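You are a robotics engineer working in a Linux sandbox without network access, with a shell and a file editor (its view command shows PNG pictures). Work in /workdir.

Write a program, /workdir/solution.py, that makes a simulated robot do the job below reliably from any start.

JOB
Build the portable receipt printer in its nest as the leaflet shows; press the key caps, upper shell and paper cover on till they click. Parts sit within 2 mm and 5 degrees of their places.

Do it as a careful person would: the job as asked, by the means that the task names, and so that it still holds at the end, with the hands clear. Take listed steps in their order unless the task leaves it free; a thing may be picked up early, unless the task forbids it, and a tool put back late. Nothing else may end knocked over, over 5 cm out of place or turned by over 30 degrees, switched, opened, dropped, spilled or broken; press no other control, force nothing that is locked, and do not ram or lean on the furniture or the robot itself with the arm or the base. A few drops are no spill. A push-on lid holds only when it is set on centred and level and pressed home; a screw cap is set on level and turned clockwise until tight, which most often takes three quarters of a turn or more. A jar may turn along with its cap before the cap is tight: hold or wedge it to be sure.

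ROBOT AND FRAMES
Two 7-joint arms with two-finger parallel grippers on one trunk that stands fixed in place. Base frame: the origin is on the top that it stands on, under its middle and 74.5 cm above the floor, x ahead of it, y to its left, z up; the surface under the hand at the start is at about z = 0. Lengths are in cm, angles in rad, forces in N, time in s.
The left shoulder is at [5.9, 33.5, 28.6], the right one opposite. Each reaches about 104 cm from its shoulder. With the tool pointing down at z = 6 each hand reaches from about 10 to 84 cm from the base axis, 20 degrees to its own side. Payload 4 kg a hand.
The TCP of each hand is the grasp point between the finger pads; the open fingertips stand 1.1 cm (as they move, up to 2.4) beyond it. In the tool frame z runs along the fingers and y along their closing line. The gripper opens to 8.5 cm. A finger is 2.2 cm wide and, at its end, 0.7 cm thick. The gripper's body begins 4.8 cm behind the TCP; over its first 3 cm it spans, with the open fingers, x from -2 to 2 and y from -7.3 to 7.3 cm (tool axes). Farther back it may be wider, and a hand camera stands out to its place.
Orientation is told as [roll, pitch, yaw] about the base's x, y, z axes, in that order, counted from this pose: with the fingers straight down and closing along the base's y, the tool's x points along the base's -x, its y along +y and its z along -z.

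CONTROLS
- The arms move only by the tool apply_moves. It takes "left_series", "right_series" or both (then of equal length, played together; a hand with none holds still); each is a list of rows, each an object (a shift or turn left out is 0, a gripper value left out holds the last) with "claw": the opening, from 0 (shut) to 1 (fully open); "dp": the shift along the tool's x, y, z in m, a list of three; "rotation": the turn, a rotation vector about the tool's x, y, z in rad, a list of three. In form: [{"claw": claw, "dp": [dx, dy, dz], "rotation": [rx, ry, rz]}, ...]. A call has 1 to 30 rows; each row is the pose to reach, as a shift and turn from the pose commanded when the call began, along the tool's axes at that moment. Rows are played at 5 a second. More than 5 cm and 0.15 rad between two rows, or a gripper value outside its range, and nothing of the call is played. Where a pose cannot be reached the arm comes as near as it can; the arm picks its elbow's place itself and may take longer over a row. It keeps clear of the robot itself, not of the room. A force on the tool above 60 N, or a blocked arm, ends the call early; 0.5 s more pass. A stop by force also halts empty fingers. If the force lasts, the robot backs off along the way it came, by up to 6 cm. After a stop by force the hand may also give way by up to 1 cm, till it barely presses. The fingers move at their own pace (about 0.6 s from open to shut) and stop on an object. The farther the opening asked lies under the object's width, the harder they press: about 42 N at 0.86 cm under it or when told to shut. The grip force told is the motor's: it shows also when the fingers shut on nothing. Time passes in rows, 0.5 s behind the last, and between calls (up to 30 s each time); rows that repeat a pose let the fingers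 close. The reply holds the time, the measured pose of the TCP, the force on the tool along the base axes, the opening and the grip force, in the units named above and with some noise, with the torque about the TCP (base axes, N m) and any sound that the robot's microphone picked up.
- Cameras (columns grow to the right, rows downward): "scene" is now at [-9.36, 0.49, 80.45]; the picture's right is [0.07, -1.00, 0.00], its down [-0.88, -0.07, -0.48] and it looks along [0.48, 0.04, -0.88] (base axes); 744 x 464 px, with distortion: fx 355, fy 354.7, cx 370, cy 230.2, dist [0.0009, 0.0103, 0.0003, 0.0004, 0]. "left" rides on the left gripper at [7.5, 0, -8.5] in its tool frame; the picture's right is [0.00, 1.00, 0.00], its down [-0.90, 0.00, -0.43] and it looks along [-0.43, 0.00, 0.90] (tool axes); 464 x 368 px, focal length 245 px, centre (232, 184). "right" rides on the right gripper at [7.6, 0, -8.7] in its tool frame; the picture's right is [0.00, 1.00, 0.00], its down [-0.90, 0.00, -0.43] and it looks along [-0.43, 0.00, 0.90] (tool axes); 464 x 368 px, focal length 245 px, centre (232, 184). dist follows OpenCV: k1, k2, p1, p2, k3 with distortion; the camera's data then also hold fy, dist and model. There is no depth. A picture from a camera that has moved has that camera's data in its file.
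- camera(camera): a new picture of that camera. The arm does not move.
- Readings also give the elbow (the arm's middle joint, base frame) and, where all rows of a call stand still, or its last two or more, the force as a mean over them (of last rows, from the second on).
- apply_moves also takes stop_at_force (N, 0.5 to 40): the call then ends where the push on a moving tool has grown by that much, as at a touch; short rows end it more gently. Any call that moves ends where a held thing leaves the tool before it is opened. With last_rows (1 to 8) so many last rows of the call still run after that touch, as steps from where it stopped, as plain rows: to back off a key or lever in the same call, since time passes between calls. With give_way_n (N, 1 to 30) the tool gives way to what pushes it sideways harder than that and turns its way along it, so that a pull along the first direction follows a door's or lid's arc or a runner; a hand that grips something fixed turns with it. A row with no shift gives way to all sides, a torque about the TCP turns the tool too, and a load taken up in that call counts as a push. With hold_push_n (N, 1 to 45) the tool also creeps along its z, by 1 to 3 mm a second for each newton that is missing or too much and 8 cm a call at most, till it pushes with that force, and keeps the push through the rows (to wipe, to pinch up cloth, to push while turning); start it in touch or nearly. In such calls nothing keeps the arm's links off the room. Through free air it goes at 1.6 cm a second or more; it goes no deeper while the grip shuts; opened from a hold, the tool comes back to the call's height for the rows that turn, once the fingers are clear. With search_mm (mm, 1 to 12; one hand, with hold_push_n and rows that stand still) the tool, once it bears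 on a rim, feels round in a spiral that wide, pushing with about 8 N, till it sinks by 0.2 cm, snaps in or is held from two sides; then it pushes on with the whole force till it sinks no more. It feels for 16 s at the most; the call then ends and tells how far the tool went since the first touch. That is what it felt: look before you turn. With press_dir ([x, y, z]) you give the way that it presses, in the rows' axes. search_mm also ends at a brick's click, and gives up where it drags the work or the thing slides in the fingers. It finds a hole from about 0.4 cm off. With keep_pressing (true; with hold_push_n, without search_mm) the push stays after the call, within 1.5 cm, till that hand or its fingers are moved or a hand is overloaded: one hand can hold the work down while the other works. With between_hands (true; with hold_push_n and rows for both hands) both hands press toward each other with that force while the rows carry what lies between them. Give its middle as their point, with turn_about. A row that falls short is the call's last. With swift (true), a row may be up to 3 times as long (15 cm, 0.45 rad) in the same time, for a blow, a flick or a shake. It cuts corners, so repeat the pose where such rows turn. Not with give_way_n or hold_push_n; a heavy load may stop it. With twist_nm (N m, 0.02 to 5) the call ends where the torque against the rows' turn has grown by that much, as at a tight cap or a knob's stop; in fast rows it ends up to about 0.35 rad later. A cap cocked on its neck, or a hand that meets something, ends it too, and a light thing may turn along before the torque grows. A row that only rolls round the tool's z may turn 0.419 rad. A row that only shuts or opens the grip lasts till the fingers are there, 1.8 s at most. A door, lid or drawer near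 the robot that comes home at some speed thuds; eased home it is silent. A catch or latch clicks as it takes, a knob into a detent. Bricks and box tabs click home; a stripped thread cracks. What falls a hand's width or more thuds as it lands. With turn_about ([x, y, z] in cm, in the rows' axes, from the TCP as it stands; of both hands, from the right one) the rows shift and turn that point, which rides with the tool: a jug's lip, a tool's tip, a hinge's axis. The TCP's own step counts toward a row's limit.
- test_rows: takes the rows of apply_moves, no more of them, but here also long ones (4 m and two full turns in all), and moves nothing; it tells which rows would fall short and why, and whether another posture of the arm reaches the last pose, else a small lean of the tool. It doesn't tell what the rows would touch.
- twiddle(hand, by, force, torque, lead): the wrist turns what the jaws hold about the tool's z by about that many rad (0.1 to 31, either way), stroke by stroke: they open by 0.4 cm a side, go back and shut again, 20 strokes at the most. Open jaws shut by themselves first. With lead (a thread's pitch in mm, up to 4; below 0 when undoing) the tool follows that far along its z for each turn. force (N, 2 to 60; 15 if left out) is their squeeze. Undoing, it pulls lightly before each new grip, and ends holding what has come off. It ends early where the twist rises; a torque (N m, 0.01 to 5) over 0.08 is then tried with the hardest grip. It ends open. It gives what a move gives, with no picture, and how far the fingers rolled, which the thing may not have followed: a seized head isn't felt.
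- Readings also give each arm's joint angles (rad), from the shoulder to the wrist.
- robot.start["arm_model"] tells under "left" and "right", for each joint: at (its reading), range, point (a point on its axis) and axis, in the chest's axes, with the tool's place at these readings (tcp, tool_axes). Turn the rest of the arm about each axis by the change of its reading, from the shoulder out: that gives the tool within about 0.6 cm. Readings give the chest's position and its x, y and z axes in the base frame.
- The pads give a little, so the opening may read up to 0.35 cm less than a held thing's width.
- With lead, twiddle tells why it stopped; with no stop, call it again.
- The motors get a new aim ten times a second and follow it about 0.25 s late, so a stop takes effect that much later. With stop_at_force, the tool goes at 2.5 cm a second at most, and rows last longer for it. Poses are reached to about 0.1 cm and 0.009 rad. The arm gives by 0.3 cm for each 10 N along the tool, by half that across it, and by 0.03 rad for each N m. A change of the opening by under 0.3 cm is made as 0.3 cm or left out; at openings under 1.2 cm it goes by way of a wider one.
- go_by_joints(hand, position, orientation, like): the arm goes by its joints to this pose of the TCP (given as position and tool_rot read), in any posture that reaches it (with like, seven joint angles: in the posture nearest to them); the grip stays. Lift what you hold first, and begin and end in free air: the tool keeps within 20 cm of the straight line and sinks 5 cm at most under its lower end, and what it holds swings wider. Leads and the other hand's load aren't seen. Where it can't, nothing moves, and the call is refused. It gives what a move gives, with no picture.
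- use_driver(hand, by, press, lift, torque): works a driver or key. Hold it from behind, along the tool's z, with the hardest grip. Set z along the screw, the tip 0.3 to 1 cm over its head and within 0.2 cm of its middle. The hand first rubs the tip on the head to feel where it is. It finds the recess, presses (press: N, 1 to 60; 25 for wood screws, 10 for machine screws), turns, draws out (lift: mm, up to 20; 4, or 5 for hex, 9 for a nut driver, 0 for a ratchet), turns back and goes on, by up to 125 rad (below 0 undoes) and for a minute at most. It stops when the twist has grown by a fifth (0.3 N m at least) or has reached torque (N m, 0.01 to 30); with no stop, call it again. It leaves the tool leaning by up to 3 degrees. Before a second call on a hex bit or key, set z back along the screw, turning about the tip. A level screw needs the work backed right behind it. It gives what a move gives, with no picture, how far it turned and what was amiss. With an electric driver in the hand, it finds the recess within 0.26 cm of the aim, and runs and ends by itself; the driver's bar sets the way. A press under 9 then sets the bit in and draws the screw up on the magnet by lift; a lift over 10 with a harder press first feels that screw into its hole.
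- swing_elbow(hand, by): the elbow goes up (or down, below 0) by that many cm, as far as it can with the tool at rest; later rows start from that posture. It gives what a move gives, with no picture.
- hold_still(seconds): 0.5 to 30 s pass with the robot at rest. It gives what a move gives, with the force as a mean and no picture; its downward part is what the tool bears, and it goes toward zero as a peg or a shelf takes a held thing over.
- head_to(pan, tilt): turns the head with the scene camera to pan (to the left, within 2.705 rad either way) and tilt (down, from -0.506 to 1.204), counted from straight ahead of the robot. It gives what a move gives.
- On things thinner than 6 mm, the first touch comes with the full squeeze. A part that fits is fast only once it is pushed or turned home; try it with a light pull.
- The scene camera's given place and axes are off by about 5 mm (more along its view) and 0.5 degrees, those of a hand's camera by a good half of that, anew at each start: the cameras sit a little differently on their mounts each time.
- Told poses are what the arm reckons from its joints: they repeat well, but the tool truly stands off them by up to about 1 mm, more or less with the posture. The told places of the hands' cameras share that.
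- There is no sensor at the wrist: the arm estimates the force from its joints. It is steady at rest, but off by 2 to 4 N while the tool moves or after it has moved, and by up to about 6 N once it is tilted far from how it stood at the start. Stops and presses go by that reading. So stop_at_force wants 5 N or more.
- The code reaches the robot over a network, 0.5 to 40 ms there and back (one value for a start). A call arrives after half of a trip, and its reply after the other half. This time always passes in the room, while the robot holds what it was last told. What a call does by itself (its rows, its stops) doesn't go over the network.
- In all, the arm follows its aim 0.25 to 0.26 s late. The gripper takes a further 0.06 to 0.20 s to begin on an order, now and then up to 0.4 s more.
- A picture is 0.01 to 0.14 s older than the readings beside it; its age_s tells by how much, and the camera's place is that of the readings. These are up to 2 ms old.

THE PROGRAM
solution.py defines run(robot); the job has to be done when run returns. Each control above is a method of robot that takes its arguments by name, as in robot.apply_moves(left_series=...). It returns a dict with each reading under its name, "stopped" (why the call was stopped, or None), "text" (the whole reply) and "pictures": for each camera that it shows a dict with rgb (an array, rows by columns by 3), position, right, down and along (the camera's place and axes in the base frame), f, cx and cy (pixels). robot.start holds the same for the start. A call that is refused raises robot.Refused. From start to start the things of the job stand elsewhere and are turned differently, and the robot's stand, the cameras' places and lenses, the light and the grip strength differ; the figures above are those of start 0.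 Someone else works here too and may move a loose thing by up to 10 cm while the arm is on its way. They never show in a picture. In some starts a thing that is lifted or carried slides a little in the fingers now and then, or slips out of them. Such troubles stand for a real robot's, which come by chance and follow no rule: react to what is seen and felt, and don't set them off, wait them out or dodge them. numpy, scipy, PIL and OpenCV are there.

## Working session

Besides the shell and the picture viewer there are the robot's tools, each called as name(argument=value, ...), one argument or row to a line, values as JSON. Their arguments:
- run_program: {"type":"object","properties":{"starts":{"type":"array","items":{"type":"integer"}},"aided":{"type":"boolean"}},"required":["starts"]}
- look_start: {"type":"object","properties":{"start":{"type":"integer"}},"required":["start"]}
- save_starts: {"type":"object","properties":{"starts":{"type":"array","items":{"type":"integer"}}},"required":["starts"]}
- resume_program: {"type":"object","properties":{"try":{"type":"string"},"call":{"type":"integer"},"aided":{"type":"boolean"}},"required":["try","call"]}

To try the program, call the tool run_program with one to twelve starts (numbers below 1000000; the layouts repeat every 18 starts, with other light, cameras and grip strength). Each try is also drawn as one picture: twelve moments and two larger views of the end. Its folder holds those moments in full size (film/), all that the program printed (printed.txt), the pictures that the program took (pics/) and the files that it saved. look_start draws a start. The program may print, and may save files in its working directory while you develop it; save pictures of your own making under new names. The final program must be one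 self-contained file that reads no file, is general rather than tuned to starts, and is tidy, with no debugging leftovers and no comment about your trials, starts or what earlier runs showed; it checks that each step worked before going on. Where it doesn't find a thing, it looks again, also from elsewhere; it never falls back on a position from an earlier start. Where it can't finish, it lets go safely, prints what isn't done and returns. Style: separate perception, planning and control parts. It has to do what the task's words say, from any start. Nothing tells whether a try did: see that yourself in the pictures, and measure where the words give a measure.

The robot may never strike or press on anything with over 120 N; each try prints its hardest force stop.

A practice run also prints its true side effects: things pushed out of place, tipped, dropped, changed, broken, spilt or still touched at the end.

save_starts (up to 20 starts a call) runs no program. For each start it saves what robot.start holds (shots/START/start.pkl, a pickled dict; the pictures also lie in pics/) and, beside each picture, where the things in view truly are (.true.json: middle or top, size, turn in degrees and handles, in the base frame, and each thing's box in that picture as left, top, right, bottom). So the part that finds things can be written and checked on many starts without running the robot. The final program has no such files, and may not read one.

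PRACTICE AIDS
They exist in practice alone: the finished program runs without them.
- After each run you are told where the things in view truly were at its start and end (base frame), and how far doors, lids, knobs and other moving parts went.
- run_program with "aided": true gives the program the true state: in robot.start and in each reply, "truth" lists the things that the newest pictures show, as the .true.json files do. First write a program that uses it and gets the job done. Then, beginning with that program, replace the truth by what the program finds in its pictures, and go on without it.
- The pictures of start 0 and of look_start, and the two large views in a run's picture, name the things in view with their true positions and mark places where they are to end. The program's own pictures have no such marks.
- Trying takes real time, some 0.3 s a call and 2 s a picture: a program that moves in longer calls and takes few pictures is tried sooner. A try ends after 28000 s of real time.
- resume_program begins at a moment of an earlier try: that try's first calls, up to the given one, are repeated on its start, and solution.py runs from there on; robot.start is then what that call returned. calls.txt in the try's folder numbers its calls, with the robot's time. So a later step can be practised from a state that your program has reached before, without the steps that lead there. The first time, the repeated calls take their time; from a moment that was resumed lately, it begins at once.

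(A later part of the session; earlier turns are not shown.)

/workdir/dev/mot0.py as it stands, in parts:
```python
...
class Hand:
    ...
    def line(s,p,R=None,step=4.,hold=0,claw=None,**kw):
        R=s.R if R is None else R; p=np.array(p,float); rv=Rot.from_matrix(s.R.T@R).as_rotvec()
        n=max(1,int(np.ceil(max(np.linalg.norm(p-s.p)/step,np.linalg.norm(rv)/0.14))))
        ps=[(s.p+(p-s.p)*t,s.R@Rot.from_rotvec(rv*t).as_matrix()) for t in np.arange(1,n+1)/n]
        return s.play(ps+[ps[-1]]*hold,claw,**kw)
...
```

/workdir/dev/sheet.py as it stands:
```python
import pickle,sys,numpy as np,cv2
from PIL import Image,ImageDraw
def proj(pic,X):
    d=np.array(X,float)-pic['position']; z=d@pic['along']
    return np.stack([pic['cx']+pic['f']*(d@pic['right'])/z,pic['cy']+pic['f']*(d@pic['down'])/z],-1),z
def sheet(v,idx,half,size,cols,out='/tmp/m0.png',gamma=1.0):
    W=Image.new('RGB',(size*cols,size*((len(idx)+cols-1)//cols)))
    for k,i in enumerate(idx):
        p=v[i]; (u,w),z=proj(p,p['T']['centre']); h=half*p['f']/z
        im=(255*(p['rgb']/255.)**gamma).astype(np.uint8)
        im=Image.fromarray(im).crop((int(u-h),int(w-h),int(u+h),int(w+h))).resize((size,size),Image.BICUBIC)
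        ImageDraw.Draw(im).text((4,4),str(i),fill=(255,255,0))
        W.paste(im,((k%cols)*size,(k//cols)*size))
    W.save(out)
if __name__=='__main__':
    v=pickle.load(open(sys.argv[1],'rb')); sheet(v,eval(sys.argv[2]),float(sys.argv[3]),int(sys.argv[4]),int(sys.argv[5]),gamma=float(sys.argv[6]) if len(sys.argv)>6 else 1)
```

View /tmp/m0.png

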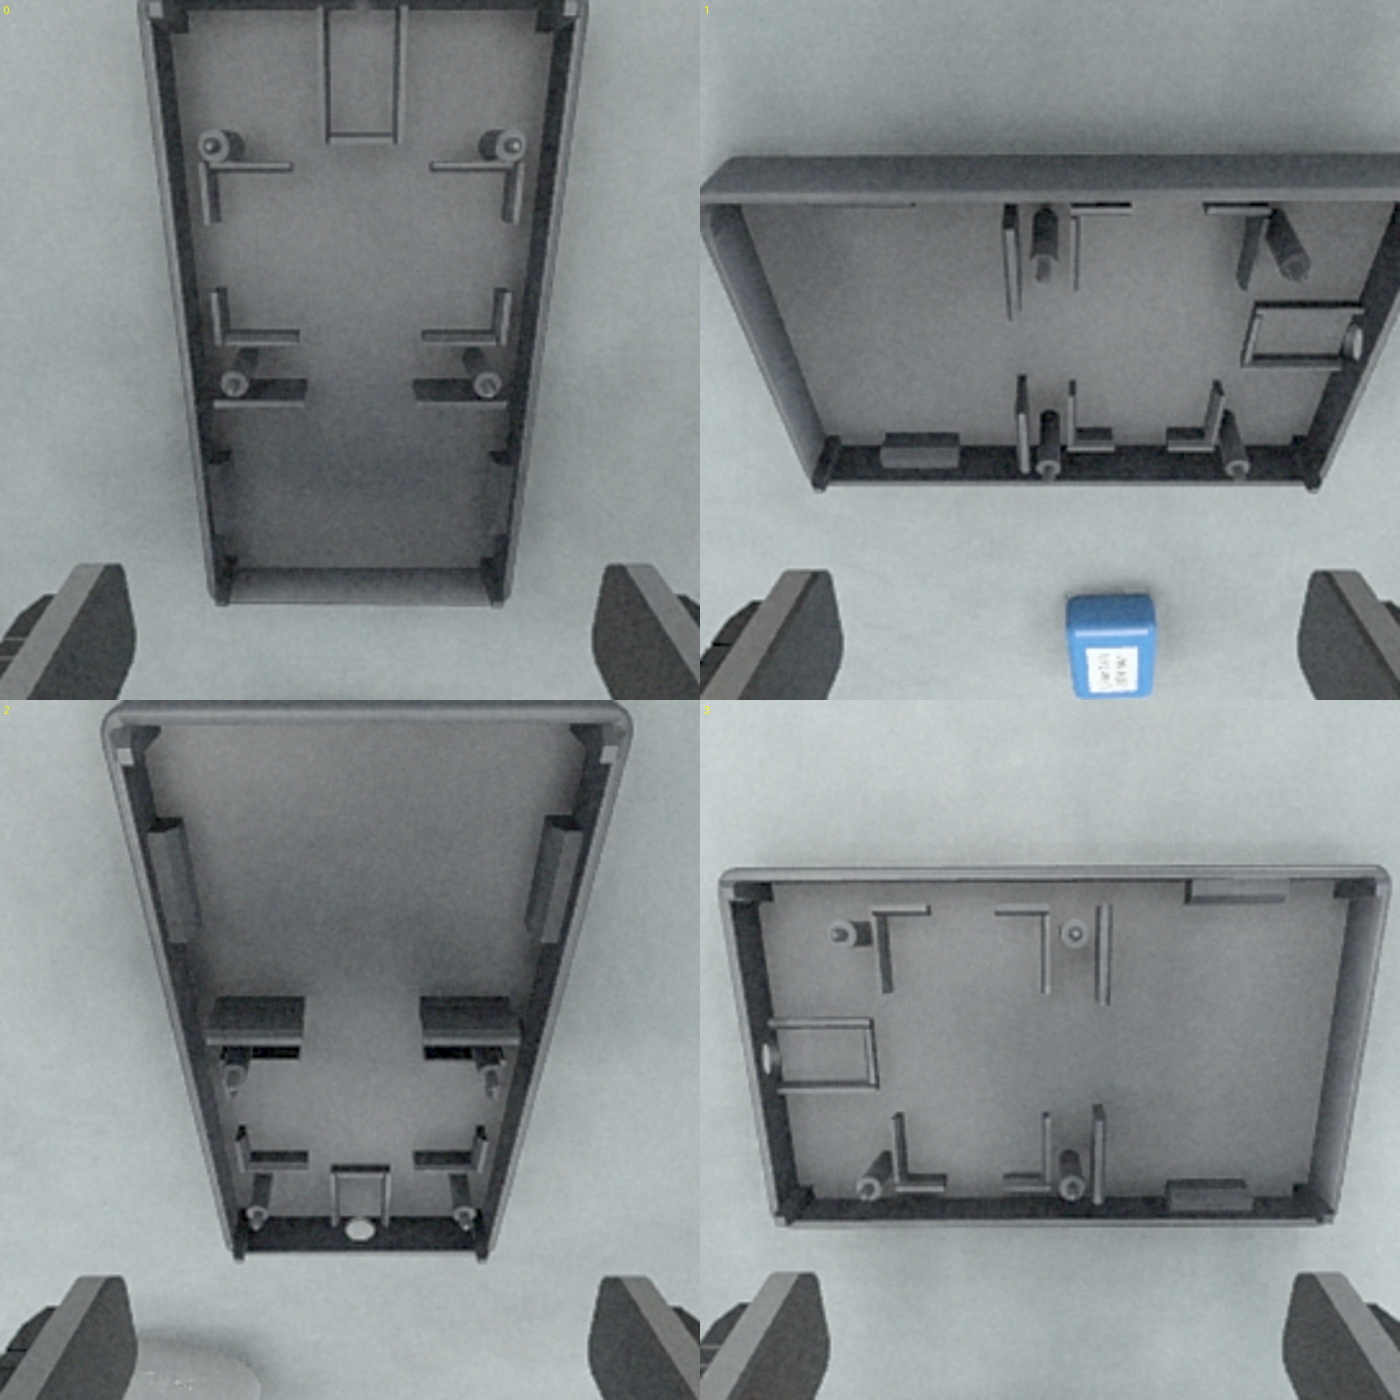

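```bash
cd /workdir; python3 - <<'EOF'
import sys; sys.path.insert(0,'dev')
from sheet import *
v=pickle.load(open('runs/007_start17/views.pkl','rb'))
sheet(v,[5,6,7,25,26,27],4.8,520,3,'/tmp/a.png',0.7)
sheet(v,[10,11,12,13,14,15,38,39,40,41],2.2,312,5,'/tmp/b.png',0.7)
a=Image.open('/tmp/a.png');b=Image.open('/tmp/b.png')
W=Image.new('RGB',(1560,a.height+b.height));W.paste(a,(0,0));W.paste(b,(0,a.height));W.save('/tmp/m0.png')
EOF
```

```text
(no output)
```

View /tmp/m0.png

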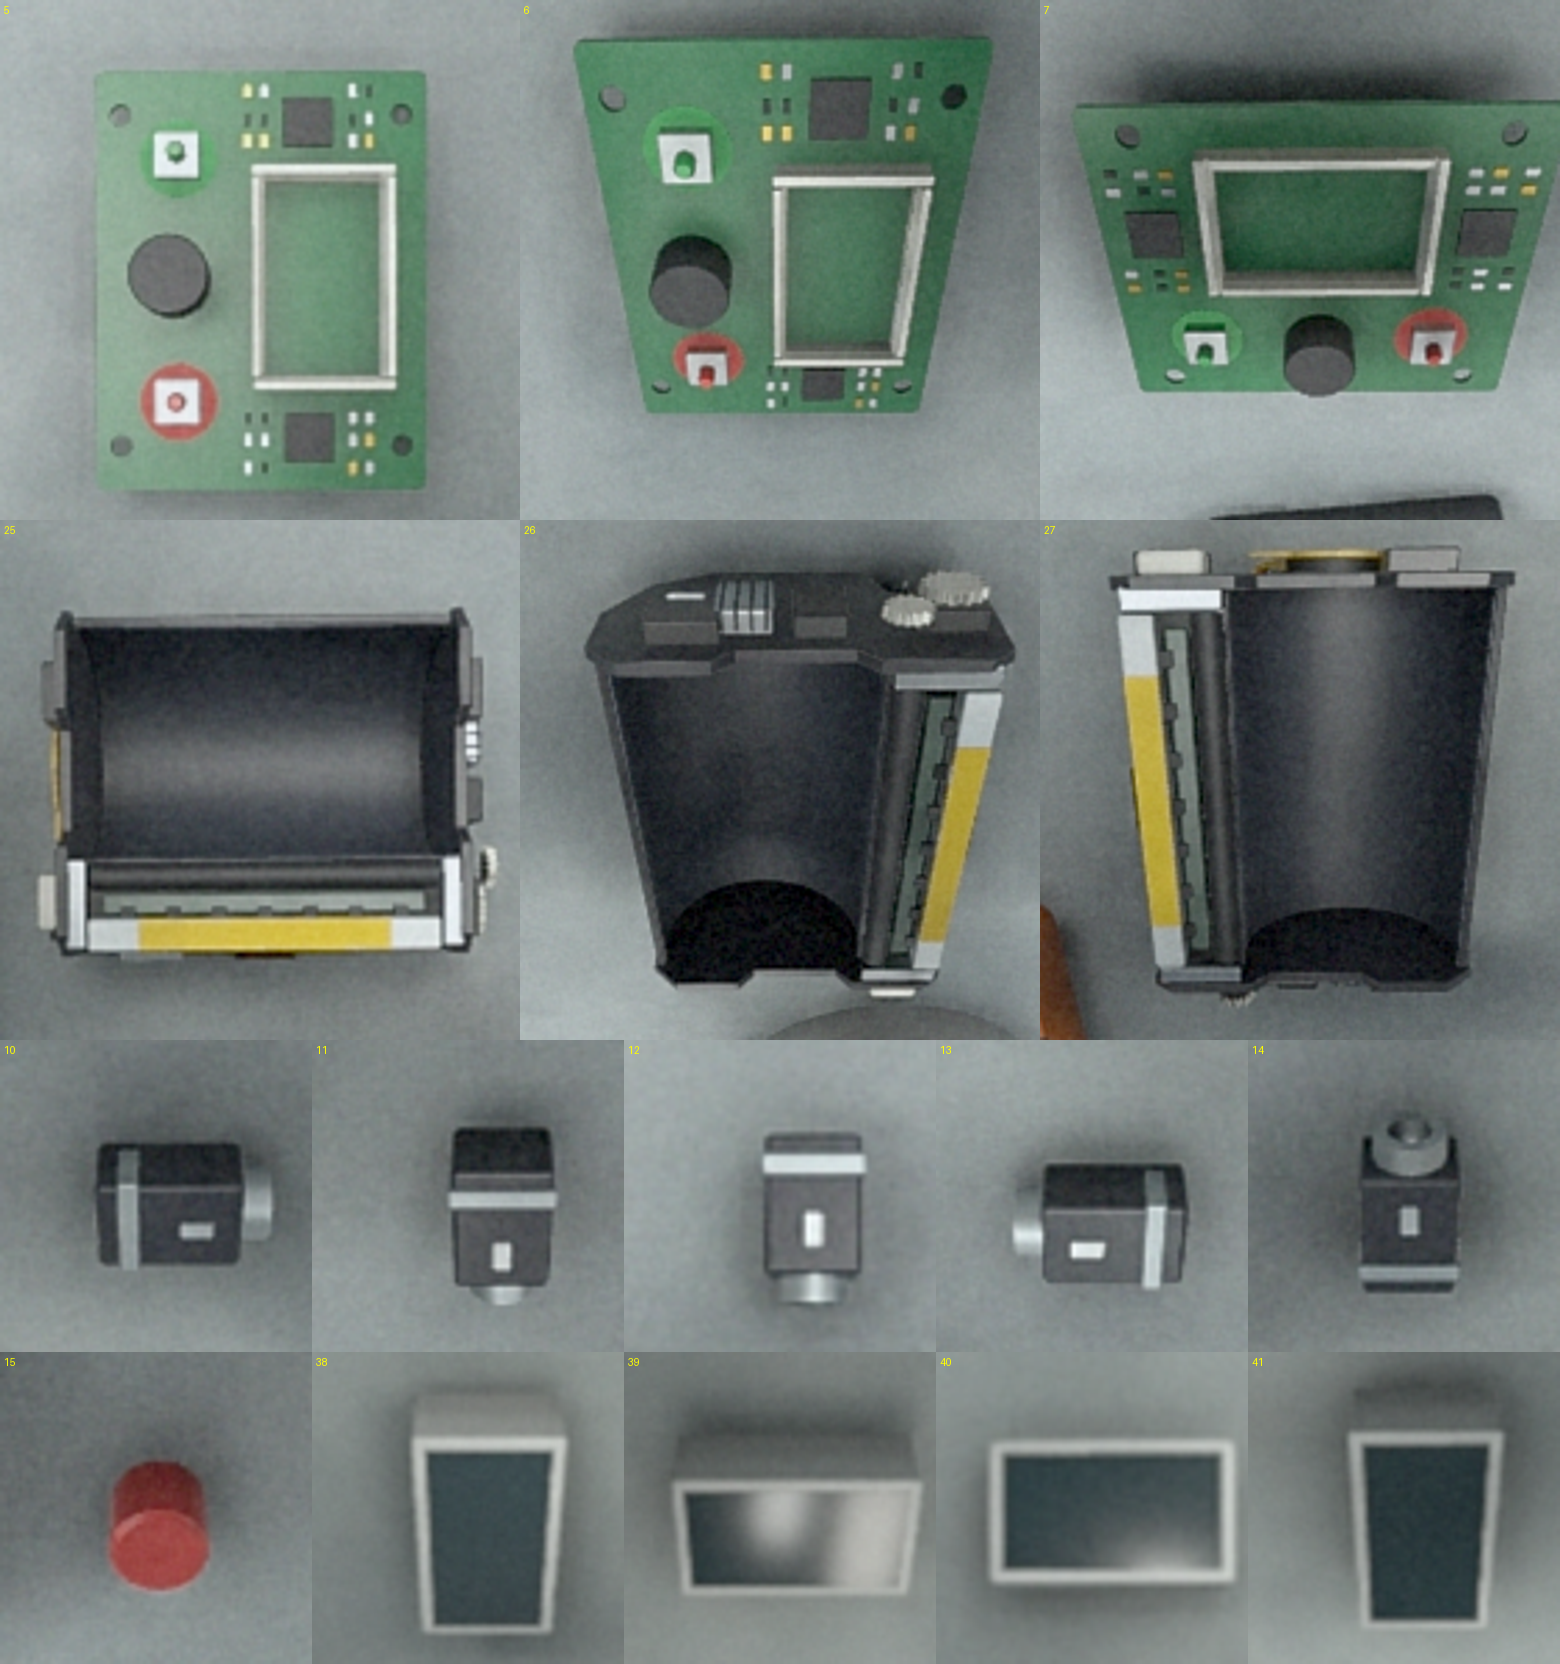

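```bash
cd /workdir; python3 - <<'EOF'
import sys; sys.path.insert(0,'dev')
from sheet import *
v=pickle.load(open('runs/007_start17/views.pkl','rb'))
sheet(v,[28,31,32,24,21,22],11,520,3,'/tmp/a.png',0.9)
sheet(v,[33,34,35,43],5,390,4,'/tmp/b.png',0.9)
a=Image.open('/tmp/a.png');b=Image.open('/tmp/b.png')
W=Image.new('RGB',(1560,a.height+b.height));W.paste(a,(0,0));W.paste(b,(0,a.height));W.save('/tmp/m0.png')
EOF
```

```text
(no output)
```

View /tmp/m0.png

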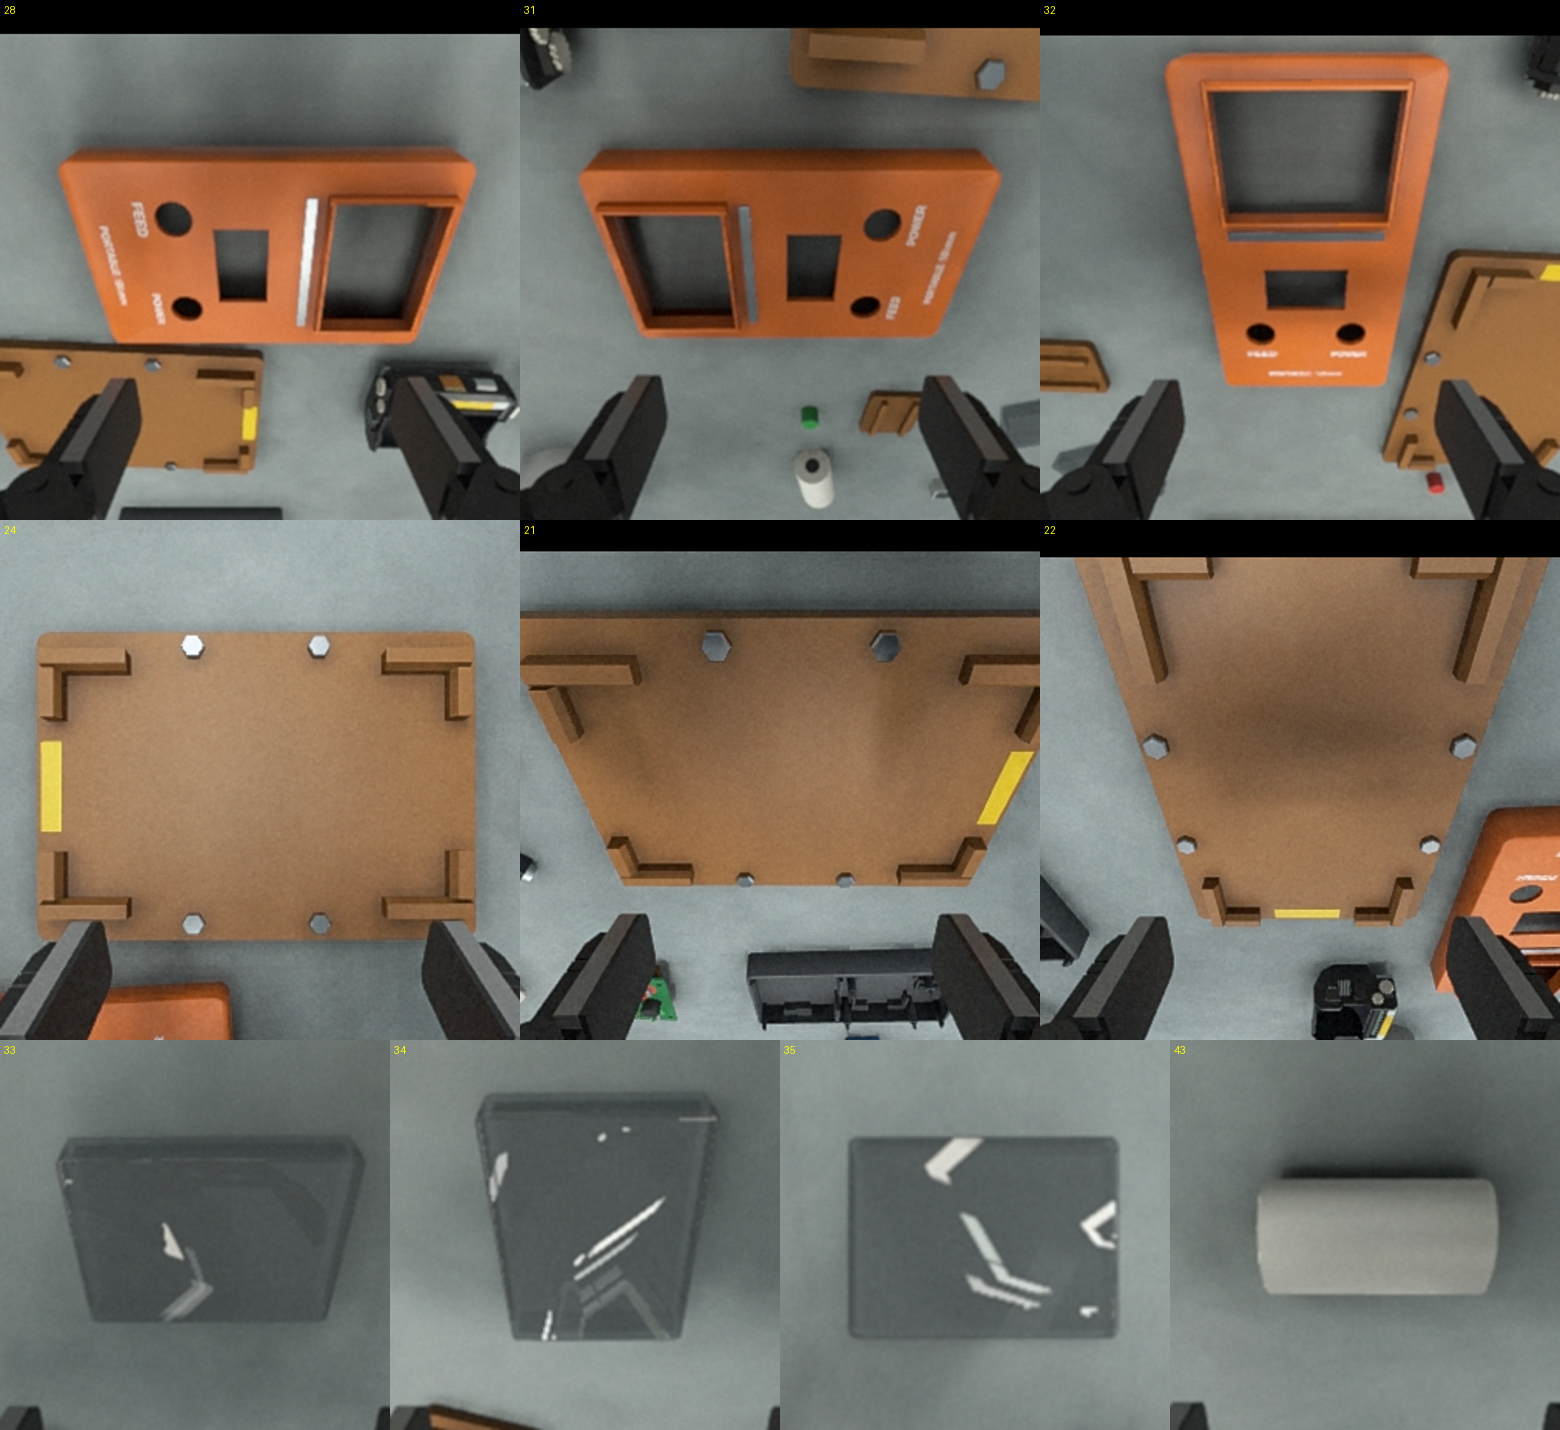

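View /workdir/runs/007_start17/film.png

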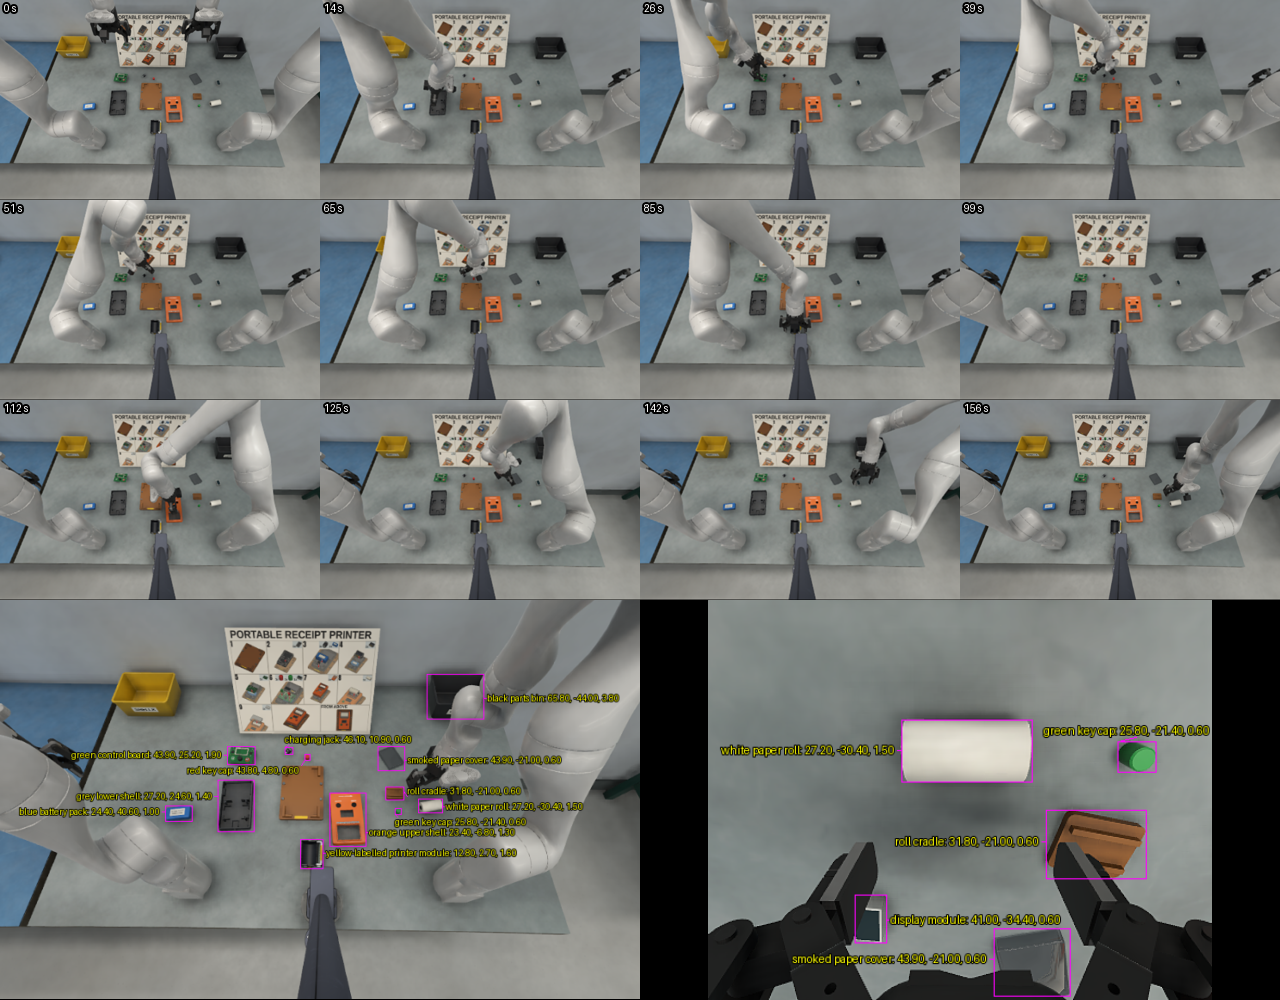

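```bash
cd /workdir; cat > dev/rect.py <<'EOF'
import sys; sys.path.insert(0,'/workdir/dev')
from sheet import *
def rect(p,c,yaw,z,hx,hy,res,gamma=0.7,grid=1.0):
    xs=np.arange(-hx,hx,1/res)+0.5/res; ys=np.arange(hy,-hy,-1/res)-0.5/res
    X,Y=np.meshgrid(xs,ys); cs,sn=np.cos(yaw),np.sin(yaw)
    W=np.stack([c[0]+cs*X-sn*Y,c[1]+sn*X+cs*Y,np.full_like(X,z)],-1)
    uv,_=proj(p,W); uv=uv.astype(np.float32)
    im=cv2.remap(p['rgb'],uv[...,0],uv[...,1],cv2.INTER_CUBIC)
    im=(255*(im/255.)**gamma).astype(np.uint8); ov=im.copy()
    for x in np.arange(-int(hx),int(hx)+1,grid):
        u=int(round((x+hx)*res)); cv2.line(ov,(u,0),(u,im.shape[0]),(255,0,0) if x==0 else (0,255,255),1); cv2.putText(im,str(int(x)),(u+2,12),0,0.4,(255,0,0),1)
    for y in np.arange(-int(hy),int(hy)+1,grid):
        u=int(round((hy-y)*res)); cv2.line(ov,(0,u),(im.shape[1],u),(255,0,0) if y==0 else (0,255,255),1); cv2.putText(im,str(int(y)),(0,u-2),0,0.4,(255,0,0),1)
    return cv2.addWeighted(im,0.7,ov,0.3,0)
def hcat(ims):
    h=max(i.shape[0] for i in ims)
    return np.concatenate([np.pad(i,((0,h-i.shape[0]),(0,0),(0,0))) for i in ims],1)
EOF
python3 - <<'EOF'
import sys; sys.path.insert(0,'/workdir/dev')
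from rect import *
v=pickle.load(open('runs/007_start17/views.pkl','rb'))
for p in (v[4],v[24],v[29]): 
    Rc=np.array([p['right'],p['down'],p['along']]).T
    print((p['tR'].T@(p['position']-p['tp'])).round(3),(p['tR'].T@Rc).round(4).tolist())
ims=[rect(v[24],(31.9,6),-np.pi/2,0.8,7,10,50),rect(v[29],v[29]['T']['centre'],np.radians(93),2.0,5,10,50),rect(v[4],v[4]['T']['centre'],np.radians(-87),2.2,5,10,50)]
Image.fromarray(hcat(ims)).save('/tmp/m0.png')
import json
for s in range(6):
    d=pickle.load(open(f'shots/{s}/start.pkl','rb'))
    from scipy.spatial.transform import Rotation as Rot
    for side in ('left','right'):
        p=d['pictures'][side]; R=Rot.from_euler('xyz',d[side+'_tool_rot']).as_matrix()@np.diag([-1.,1,-1])
        print(s,side,(R.T@(p['position']-d[side+'_position'])).round(2),(R.T@p['along']).round(3),(R.T@p['right']).round(3))
EOF
```

```text
[ 7.628 -0.166 -8.761] [[-0.0016, -0.9035, -0.4286], [1.0, -0.0006, -0.0025], [0.0021, -0.4286, 0.9035]]
[ 7.602 -0.169 -8.762] [[-0.0012, -0.9034, -0.4288], [1.0, -0.0006, -0.0018], [0.0014, -0.4288, 0.9034]]
[ 7.619 -0.11  -8.594] [[-0.0002, -0.9018, -0.4321], [0.9999, -0.0009, 0.0012], [-0.0016, -0.432, 0.9019]]
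0 left [ 7.72 -0.05 -8.55] [-0.43  -0.001  0.903] [-0.002  1.    -0.   ]
0 right [ 7.54  0.01 -8.6 ] [-0.43  -0.001  0.903] [-0.     1.     0.001]
1 left [ 7.63 -0.16 -8.74] [-0.43  -0.002  0.903] [0.    1.    0.002]
1 right [ 7.65  0.07 -8.63] [-0.43   0.     0.903] [0.003 1.    0.001]
2 left [ 7.67 -0.15 -8.76] [-0.431  0.001  0.903] [ 0.     1.    -0.001]
2 right [ 7.59  0.06 -8.62] [-0.431  0.002  0.902] [ 0.     1.    -0.002]
3 left [ 7.52  0.2  -8.45] [-0.43   0.     0.903] [-0.001  1.    -0.   ]
3 right [ 7.62 -0.1  -8.65] [-0.43   0.001  0.903] [-0.     1.    -0.001]
4 left [ 7.45 -0.02 -8.78] [-0.429  0.     0.903] [0.002 1.    0.   ]
4 right [ 7.73 -0.   -8.61] [-0.429 -0.     0.903] [0.002 1.    0.001]
5 left [ 7.73 -0.1  -8.76] [-0.43  -0.001  0.903] [-0.002  1.     0.   ]
5 right [ 7.56  0.06 -8.61] [-0.43   0.001  0.903] [-0.001  1.    -0.001]
```

View /tmp/m0.png

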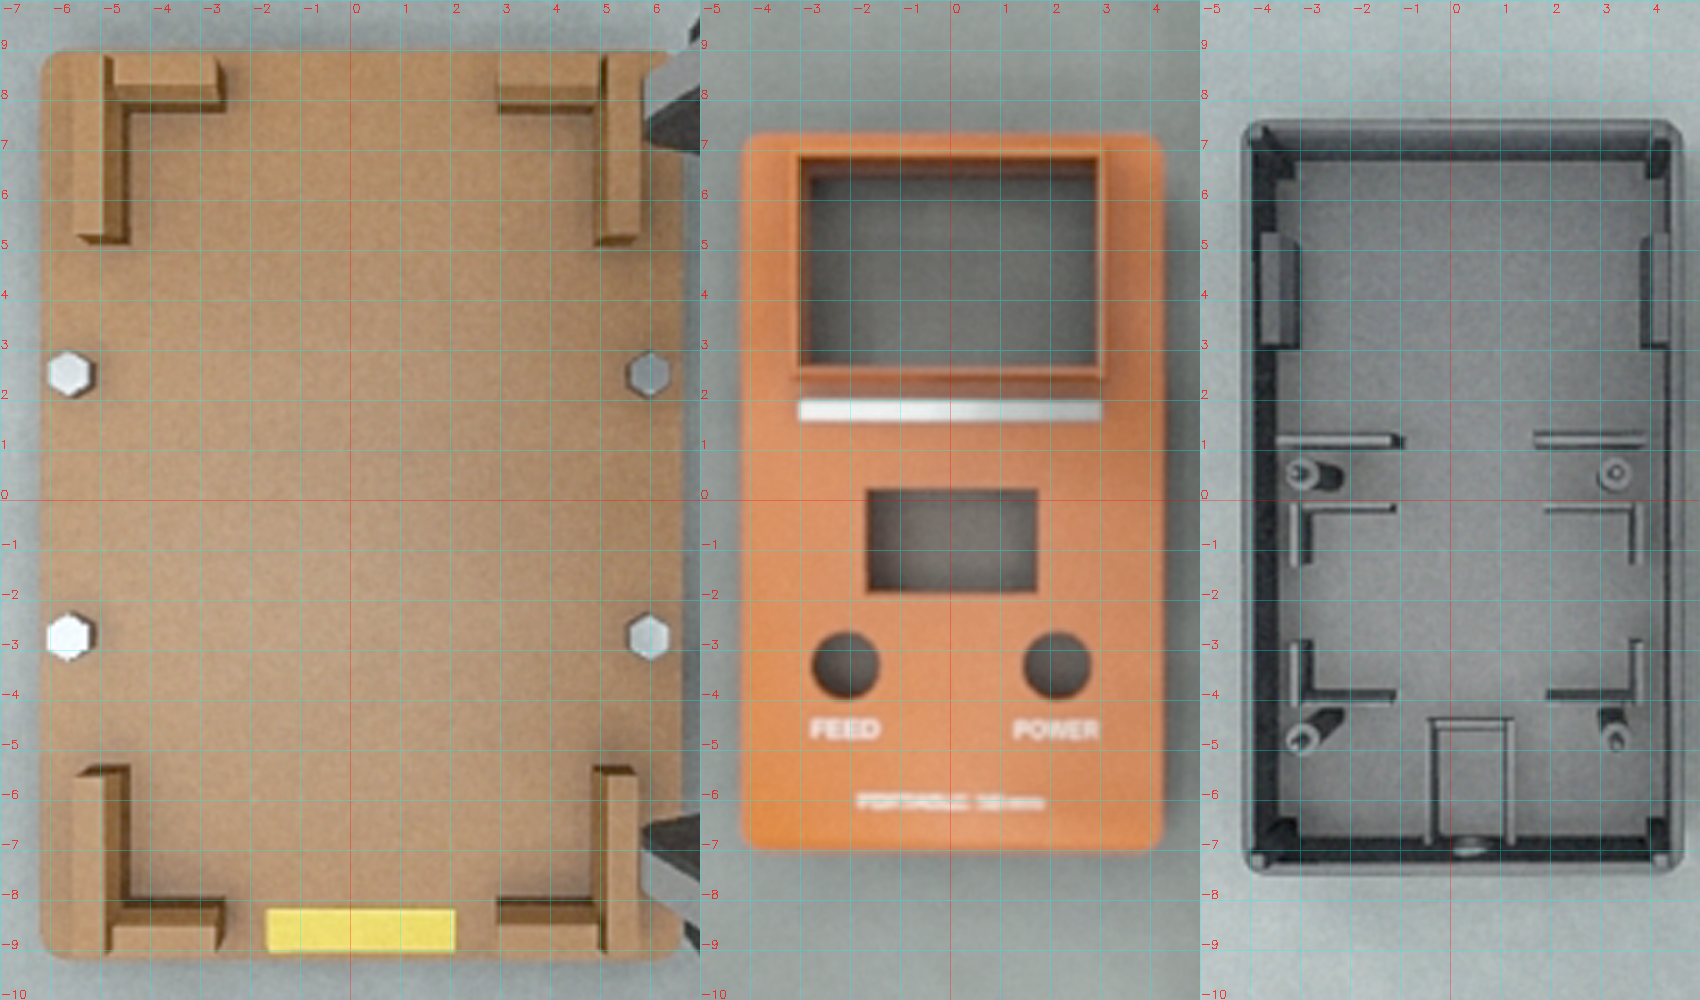

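```bash
cd /workdir; python3 - <<'EOF'
import sys; sys.path.insert(0,'/workdir/dev')
from rect import *
v=pickle.load(open('runs/007_start17/views.pkl','rb'))
def r(i,z,hx,hy,res): return rect(v[i],v[i]['T']['centre'],np.radians(v[i]['T']['yaw']),z,hx,hy,res)
a=hcat([r(5,1.56,4.2,3.5,80),r(25,3.0,4.2,3.5,80)])
b=hcat([r(12,1.1,2,2,96),r(40,1.2,2.2,2,96),r(17,1.25,1.5,2,96)])
b=np.pad(b,((0,0),(0,a.shape[1]-b.shape[1]),(0,0)))
Image.fromarray(np.concatenate([a,b])).save('/tmp/m0.png')
# finger position across starts
from scipy.spatial.transform import Rotation as Rot
for s in range(8):
    d=pickle.load(open(f'shots/{s}/start.pkl','rb'))
    o=[]
    for side in ('left','right'):
        g=d['pictures'][side]['rgb'].astype(float).mean(2)
        col=g[335:368,225:240].mean(1); o.append((335+np.argmin(np.diff(col))))
        row=g[356:364].mean(0); dd=np.diff(row); o.append((160+np.argmin(dd[160:185]),280+np.argmax(dd[280:305])))
    print(s,[np.array(x).tolist() for x in o])
EOF
```

```text
0 [340, [166, 299], 356, [176, 295]]
1 [361, [172, 283], 355, [175, 301]]
2 [346, [164, 286], 347, [160, 304]]
3 [343, [165, 304], 348, [161, 304]]
4 [359, [168, 290], 347, [161, 304]]
5 [366, [163, 285], 348, [175, 296]]
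6 [346, [165, 292], 351, [163, 302]]
7 [357, [183, 283], 361, [161, 281]]
```

View /tmp/m0.png

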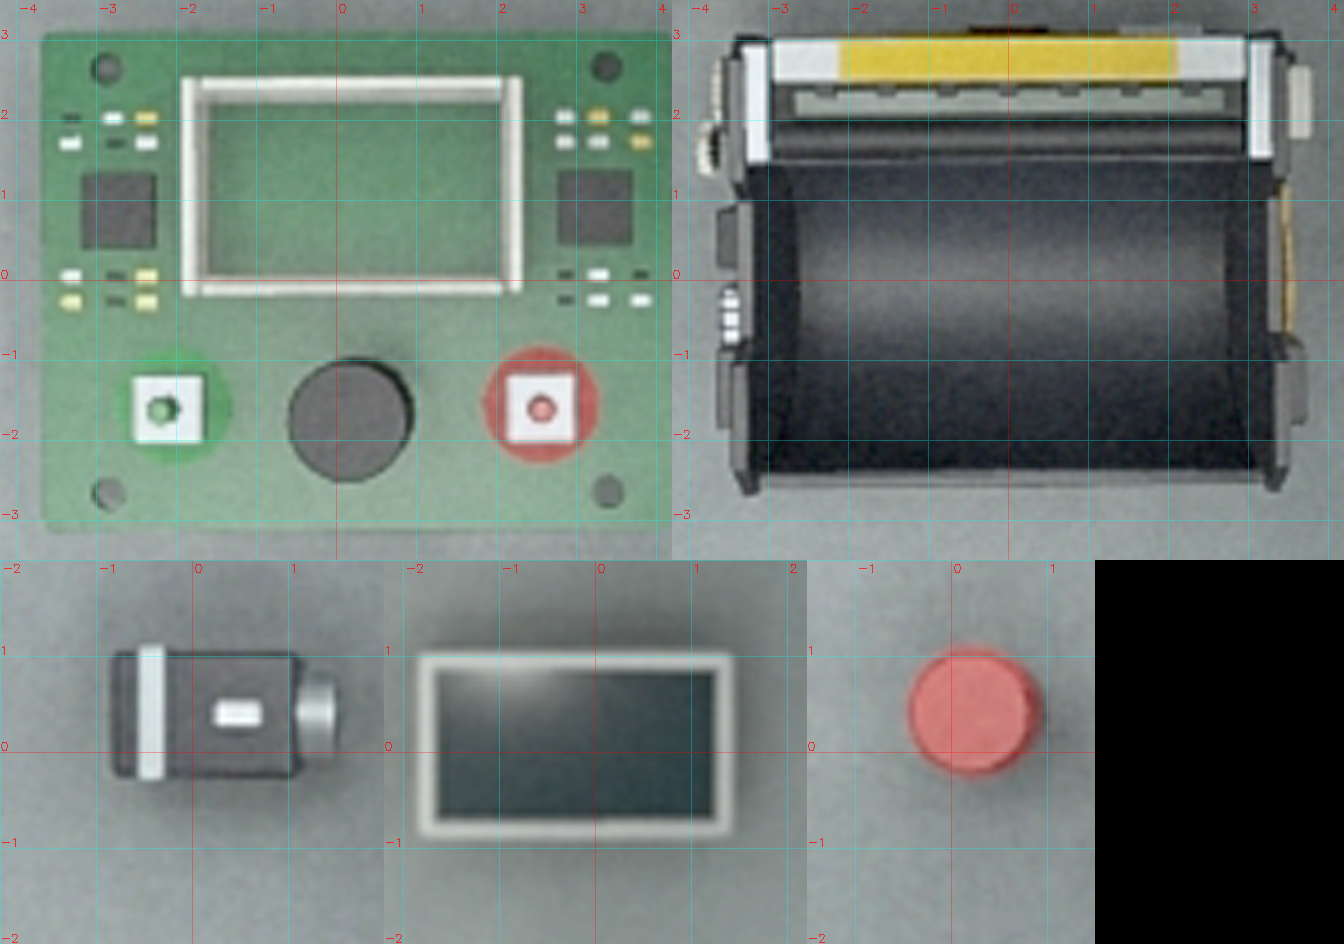

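```bash
cd /workdir; cat > dev/ba.py <<'EOF'
import sys; sys.path.insert(0,'/workdir/dev')
from rect import *
from scipy.spatial.transform import Rotation as Rot
from scipy.optimize import least_squares
np.set_printoptions(precision=3,suppress=True,linewidth=150)
def mount0(p):
    Rc=np.array([p['right'],p['down'],p['along']]).T
    return p['tR'].T@(p['position']-p['tp']), p['tR'].T@Rc
def corrected(p,m):
    """m: 6-vector: shift (tool axes), turn (camera axes)"""
    Rc=np.array([p['right'],p['down'],p['along']]).T
    Rc=Rot.from_matrix(Rc).as_matrix()@Rot.from_rotvec(m[3:]).as_matrix()
    q=dict(p); q['position']=p['position']+p['tR']@m[:3]; q['right'],q['down'],q['along']=Rc.T
    return q
def shape_pts(sh,val):
    """returns points (pieces x k x 3), outward dirs"""
    kind=sh[0]; P=[];O=[]
    if kind=='rect':
        cx,cy,hx,hy,z=val; m=sh[3] if len(sh)>3 else 0.15
        for ax in (0,1):
            L=(sh[1][3] if ax==0 else sh[1][2])-m
            if L<=0.02: continue
            n=max(1,int(round(2*L/1.0)))
            for s in (-1,1):
                for i in range(n):
                    t=(-1+2*(i+np.linspace(0.05,0.95,7))/n)*L
                    if ax==0: P.append(np.stack([0*t+cx+s*hx,cy+t,0*t+z],1)); O.append(np.tile([s,0,0],(7,1)))
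                    else: P.append(np.stack([cx+t,0*t+cy+s*hy,0*t+z],1)); O.append(np.tile([0,s,0],(7,1)))
    else:
        cx,cy,r,z=val
        for i in range(8):
            a=(i+np.linspace(0.05,0.95,7))/8*2*np.pi
            P.append(np.stack([cx+r*np.cos(a),cy+r*np.sin(a),0*a+z],1)); O.append(np.stack([np.cos(a),np.sin(a),0*a],1))
    return np.array(P),np.array(O,float)
def toW(P,pose):
    c,s=np.cos(pose[2]),np.sin(pose[2]); return P@np.array([[c,s,0],[-s,c,0],[0,0,1]])+[pose[0],pose[1],0]
def measure(p,W,Ow,con,rng):
    uv,_=proj(p,W); T=np.cross(Ow,[0,0,1]); t=proj(p,W+T*0.01)[0]-uv; t/=np.linalg.norm(t,axis=-1,keepdims=True)
    n=np.stack([t[...,1],-t[...,0]],-1); n*=np.sign(((proj(p,W+Ow*0.01)[0]-uv)*n).sum(-1))[...,None]
    s=np.arange(-rng-1,rng+1.01,0.25); S=(uv[:,:,None]+n[:,:,None]*s[:,None]).astype(np.float32)
    im=p['rgb'].astype(np.float32); N,K,M,_=S.shape
    pr=cv2.remap(im,S[...,0].reshape(N*K,M),S[...,1].reshape(N*K,M),cv2.INTER_CUBIC).reshape(N,K,M,3).mean(1)
    g=pr[:,:-6]-pr[:,6:]; ss=s[3:-3]; con=np.array(con,float); r=g@(con/np.linalg.norm(con))
    i=np.clip(np.argmax(r*np.exp(-0.5*(ss/rng)**2),1),1,len(ss)-2); a=np.arange(N)
    for _ in range(3): i=np.clip(i+(r[a,i+1]>r[a,i])-1*(r[a,i-1]>r[a,i]),1,len(ss)-2)
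    d=ss[i]+0.25*np.clip(0.5*(r[a,i-1]-r[a,i+1])/np.minimum(r[a,i-1]-2*r[a,i]+r[a,i+1],-1e-6),-1,1)
    ok=(r[a,i]>8)&(uv[...,0].min(1)>3)&(uv[...,0].max(1)<460)&(uv[...,1].min(1)>3)&(uv[...,1].max(1)<364)
    return uv[:,3]+n[:,3]*d[:,None],n[:,3],ok
def coarse(p,W,Ow,con,rng=16):
    uv,_=proj(p,W); n=proj(p,W+Ow*0.01)[0]-uv; n/=np.linalg.norm(n,axis=-1,keepdims=True)
    im=cv2.GaussianBlur(p['rgb'].astype(np.float32),(0,0),1.0); best=None
    d=np.stack(np.meshgrid(np.arange(-rng,rng+1),np.arange(-rng,rng+1)),-1).reshape(-1,1,2)
    a=(uv[None]-n*1.5+d).astype(np.float32); b=(uv[None]+n*1.5+d).astype(np.float32)
    g=((cv2.remap(im,a[...,0],a[...,1],1)-cv2.remap(im,b[...,0],b[...,1],1))*con).sum(-1)
    return d[np.argmax(np.tanh(g/30).sum(1)),0]
def ba(views,shapes,fixed_mount=None,verbose=True,off=0.0):
    names=list(shapes); pose={n:None for n in names}
    for p in views:
        if p['name'] in shapes: pose[p['name']]=np.array([*p['T']['centre'][:2],np.radians(p['T']['yaw'])])
    views=[p for p in views if p['name'] in shapes]
    x0=np.concatenate([np.zeros(6) if fixed_mount is None else fixed_mount]+[pose[n] for n in names]+[np.array(sh[1],float) for n in names for sh in shapes[n]]+[np.zeros(3*len(views))])
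    def unpack(x):
        k=6; po={}; va={}
        for n in names: po[n]=x[k:k+3]; k+=3
        for n in names:
            va[n]=[]
            for sh in shapes[n]: va[n].append(x[k:k+len(sh[1])]); k+=len(sh[1])
        return x[:6],po,va,x[k:].reshape(-1,3)
    sig=np.concatenate([[.5]*3+[.02]*3 if fixed_mount is None else [1e-5]*6]+[[.3,.3,.02] for n in names]+[([0.001,0.001] if j==0 else [.3,.3])+[.3]*(len(sh[1])-2) for n in names for j,sh in enumerate(shapes[n])]+[[0.01]*3*len(views)])
    def geo(x):
        m,po,va,dv=unpack(x); G={}
        for n in names:
            S=[shape_pts(sh,v) for sh,v in zip(shapes[n],va[n])]
            G[n]=[(toW(P,po[n]),toW(O,[0,0,po[n][2]])) for P,O in S]
        V=[]
        for p,d in zip(views,dv):
            q=corrected(p,m); q['position']=q['position']+d; V.append(q)
        return G,V
    x=x0.copy()
    for it,rng in enumerate([4,4,3,2,2]):
        G,V=geo(x); obs=[]
        for q in V:
            n=q['name']; q=dict(q); sh0=np.zeros(2)
            if it==0:
                con=np.concatenate([np.tile(np.array(sh[2])/np.linalg.norm(sh[2]),(len(g[0]),1)) for sh,g in zip(shapes[n],G[n])])
                sh0=coarse(q,np.concatenate([g[0][:,3] for g in G[n]]),np.concatenate([g[1][:,3] for g in G[n]]),con); q['cx']+=sh0[0]; q['cy']+=sh0[1]
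            obs.append([measure(q,W,O,sh[2],rng) for (W,O),sh in zip(G[n],shapes[n])])
        def res(x):
            G,V=geo(x); r=[]
            for q,ob in zip(V,obs):
                for (W,O),(uv,nn,ok) in zip(G[q['name']],ob): r.append((((proj(q,W[:,3])[0]-uv)*nn).sum(-1))[ok])
            return np.concatenate(r)
        r0=res(x); J=np.stack([(res(x+np.eye(len(x))[i]*1e-4)-r0)/1e-4 for i in range(len(x))],1); dx=np.zeros(len(x))
        for k in range(12):
            r=r0+J@dx; c=max(0.3,(8 if it==0 else 1)*0.6**k); w=1/(1+(r/c)**2)**2/0.2**2
            dx=np.linalg.solve(J.T@(J*w[:,None])+np.diag(1/sig**2),-J.T@(w*r0)-(x-x0)/sig**2)
        x=x+dx
    r=res(x); m,po,va,dv=unpack(x)
    if verbose:
        print('mad',np.median(np.abs(r)),'inl',np.mean(np.abs(r)<0.6),'mount',m,'dv std',dv.std(0))
        for n in names:
            print(n,po[n][:2],np.degrees(po[n][2]).round(2),'truth',[p['T']['centre'] for p in views if p['name']==n][0])
            for v in va[n]: print('   ',v)
    return m,po,va,dv
EOF
cat > /tmp/t.py <<'EOF'
import sys; sys.path.insert(0,'/workdir/dev')
from ba import *
v=pickle.load(open('/workdir/runs/007_start17/views.pkl','rb'))
W=(1,1,1);K=(-1,-1,-1)
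S={'nest':[('rect',(0,0,6.4,9.1,0.8),(0.3,-0.3,-0.8),0.6),('rect',(0,-8.5,1.9,0.43,0.8),(1,1,0))],
 'green control board':[('rect',(0,0,3.8,3.0,1.56),(-1,-0.3,-0.8),0.3),('rect',(-2.85,0.85,0.45,0.45,1.66),(0.2,-1,0)),('rect',(2.85,0.85,0.45,0.45,1.66),(0.2,-1,0)),
   ('circ',(2.2,-1.55,0.7,1.56),(1,-1,0)),('rect',(2.2,-1.55,0.4,0.4,1.8),W),('rect',(-2.2,-1.55,0.4,0.4,1.8),W),('rect',(0,1.15,2.0,1.3,2.0),(1,0.6,1))],
 'charging jack':[('rect',(-0.7,0,0.13,0.65,1.1),W,0.05),('rect',(0.2,0,0.25,0.12,1.1),W,0.05)],
 'yellow-labelled printer module':[('rect',(0,2.55,2.0,0.25,3.1),(0.5,0.3,-1),0.08),('rect',(3,2.1,0.15,0.7,3.1),W,0.08),('rect',(-3,2.1,0.15,0.7,3.1),W,0.08)]}
mL,poL,va,dv=ba([p for p in v if p['side']=='left'],S)
S={'orange upper shell':[('rect',(0,-0.85,1.8,1.1,1.6),(-1,-0.3,0)),('rect',(0,1.9,3.15,0.22,1.7),(0,0.5,1),0.08),('circ',(2.2,-3.45,0.72,1.6),(-1,-.3,0)),('circ',(-2.2,-3.45,0.72,1.6),(-1,-.3,0)),('rect',(0,0.1,4.4,7.5,1.3),(0.7,-0.3,-0.7),0.7)],
 'display module':[('rect',(0,0,1.5,0.82,1.2),K),('rect',(0,0,1.7,1.0,1.2),W)]}
mR,poR,va,dv=ba([p for p in v if p['side']=='right'],S)
pickle.dump((mL,mR,{**poL,**poR}),open('/workdir/dev/cal17.pkl','wb'))
EOF
time python3 /tmp/t.py
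```

```text
mad 0.12610775604863755 inl 0.8485294117647059 mount [-0.044 -0.179  0.554  0.004 -0.001 -0.006] dv std [0.006 0.013 0.006]
nest [31.598  5.966] -89.58 truth [32, 6, 0.5]
    [ 0.    -0.     6.295  8.885  0.749]
    [-0.032 -8.285  1.833  0.414  0.804]
green control board [43.674 25.117] -94.46 truth [43.9, 25.2, 1.9]
    [ 0.    -0.     3.825  3.021  1.604]
    [-2.841  0.856  0.466  0.468  1.724]
    [2.855 0.863 0.463 0.452 1.74 ]
    [ 2.203 -1.491  0.707  1.685]
    [ 2.209 -1.499  0.389  0.388  2.001]
    [-2.193 -1.504  0.389  0.386  1.977]
    [0.006 1.109 1.975 1.252 2.11 ]
charging jack [45.876 10.835] 136.96 truth [46.1, 10.9, 0.6]
    [-0.7    0.     0.122  0.668  1.219]
    [ 0.179 -0.006  0.215  0.116  1.252]
yellow-labelled printer module [12.576  2.722] 179.8 truth [12.8, 2.7, 1.6]
    [0.    2.55  2.012 0.24  3.221]
    [2.949 2.014 0.123 0.685 3.202]
    [-2.985  2.012  0.11   0.685  3.227]
mad 0.10001022666673944 inl 0.9358178053830227 mount [ 0.12  -0.255 -0.275  0.002  0.001  0.001] dv std [0.008 0.008 0.008]
orange upper shell [23.62  -6.813] 92.96 truth [23.4, -6.8, 1.3]
    [ 0.    -0.85   1.761  1.066  1.878]
    [-0.025  1.806  3.042  0.202  2.058]
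    [ 2.167 -3.406  0.7    1.872]
    [-2.171 -3.404  0.702  1.879]
    [-0.003  0.147  4.362  7.404  1.76 ]
display module [ 41.04  -34.399] 4.98 truth [41.0, -34.4, 0.6]
    [ 0.    -0.     1.492  0.81   1.216]
    [-0.004 -0.001  1.661  0.974  1.218]
real	0m6.689s
user	0m7.586s
sys	0m0.227s
```

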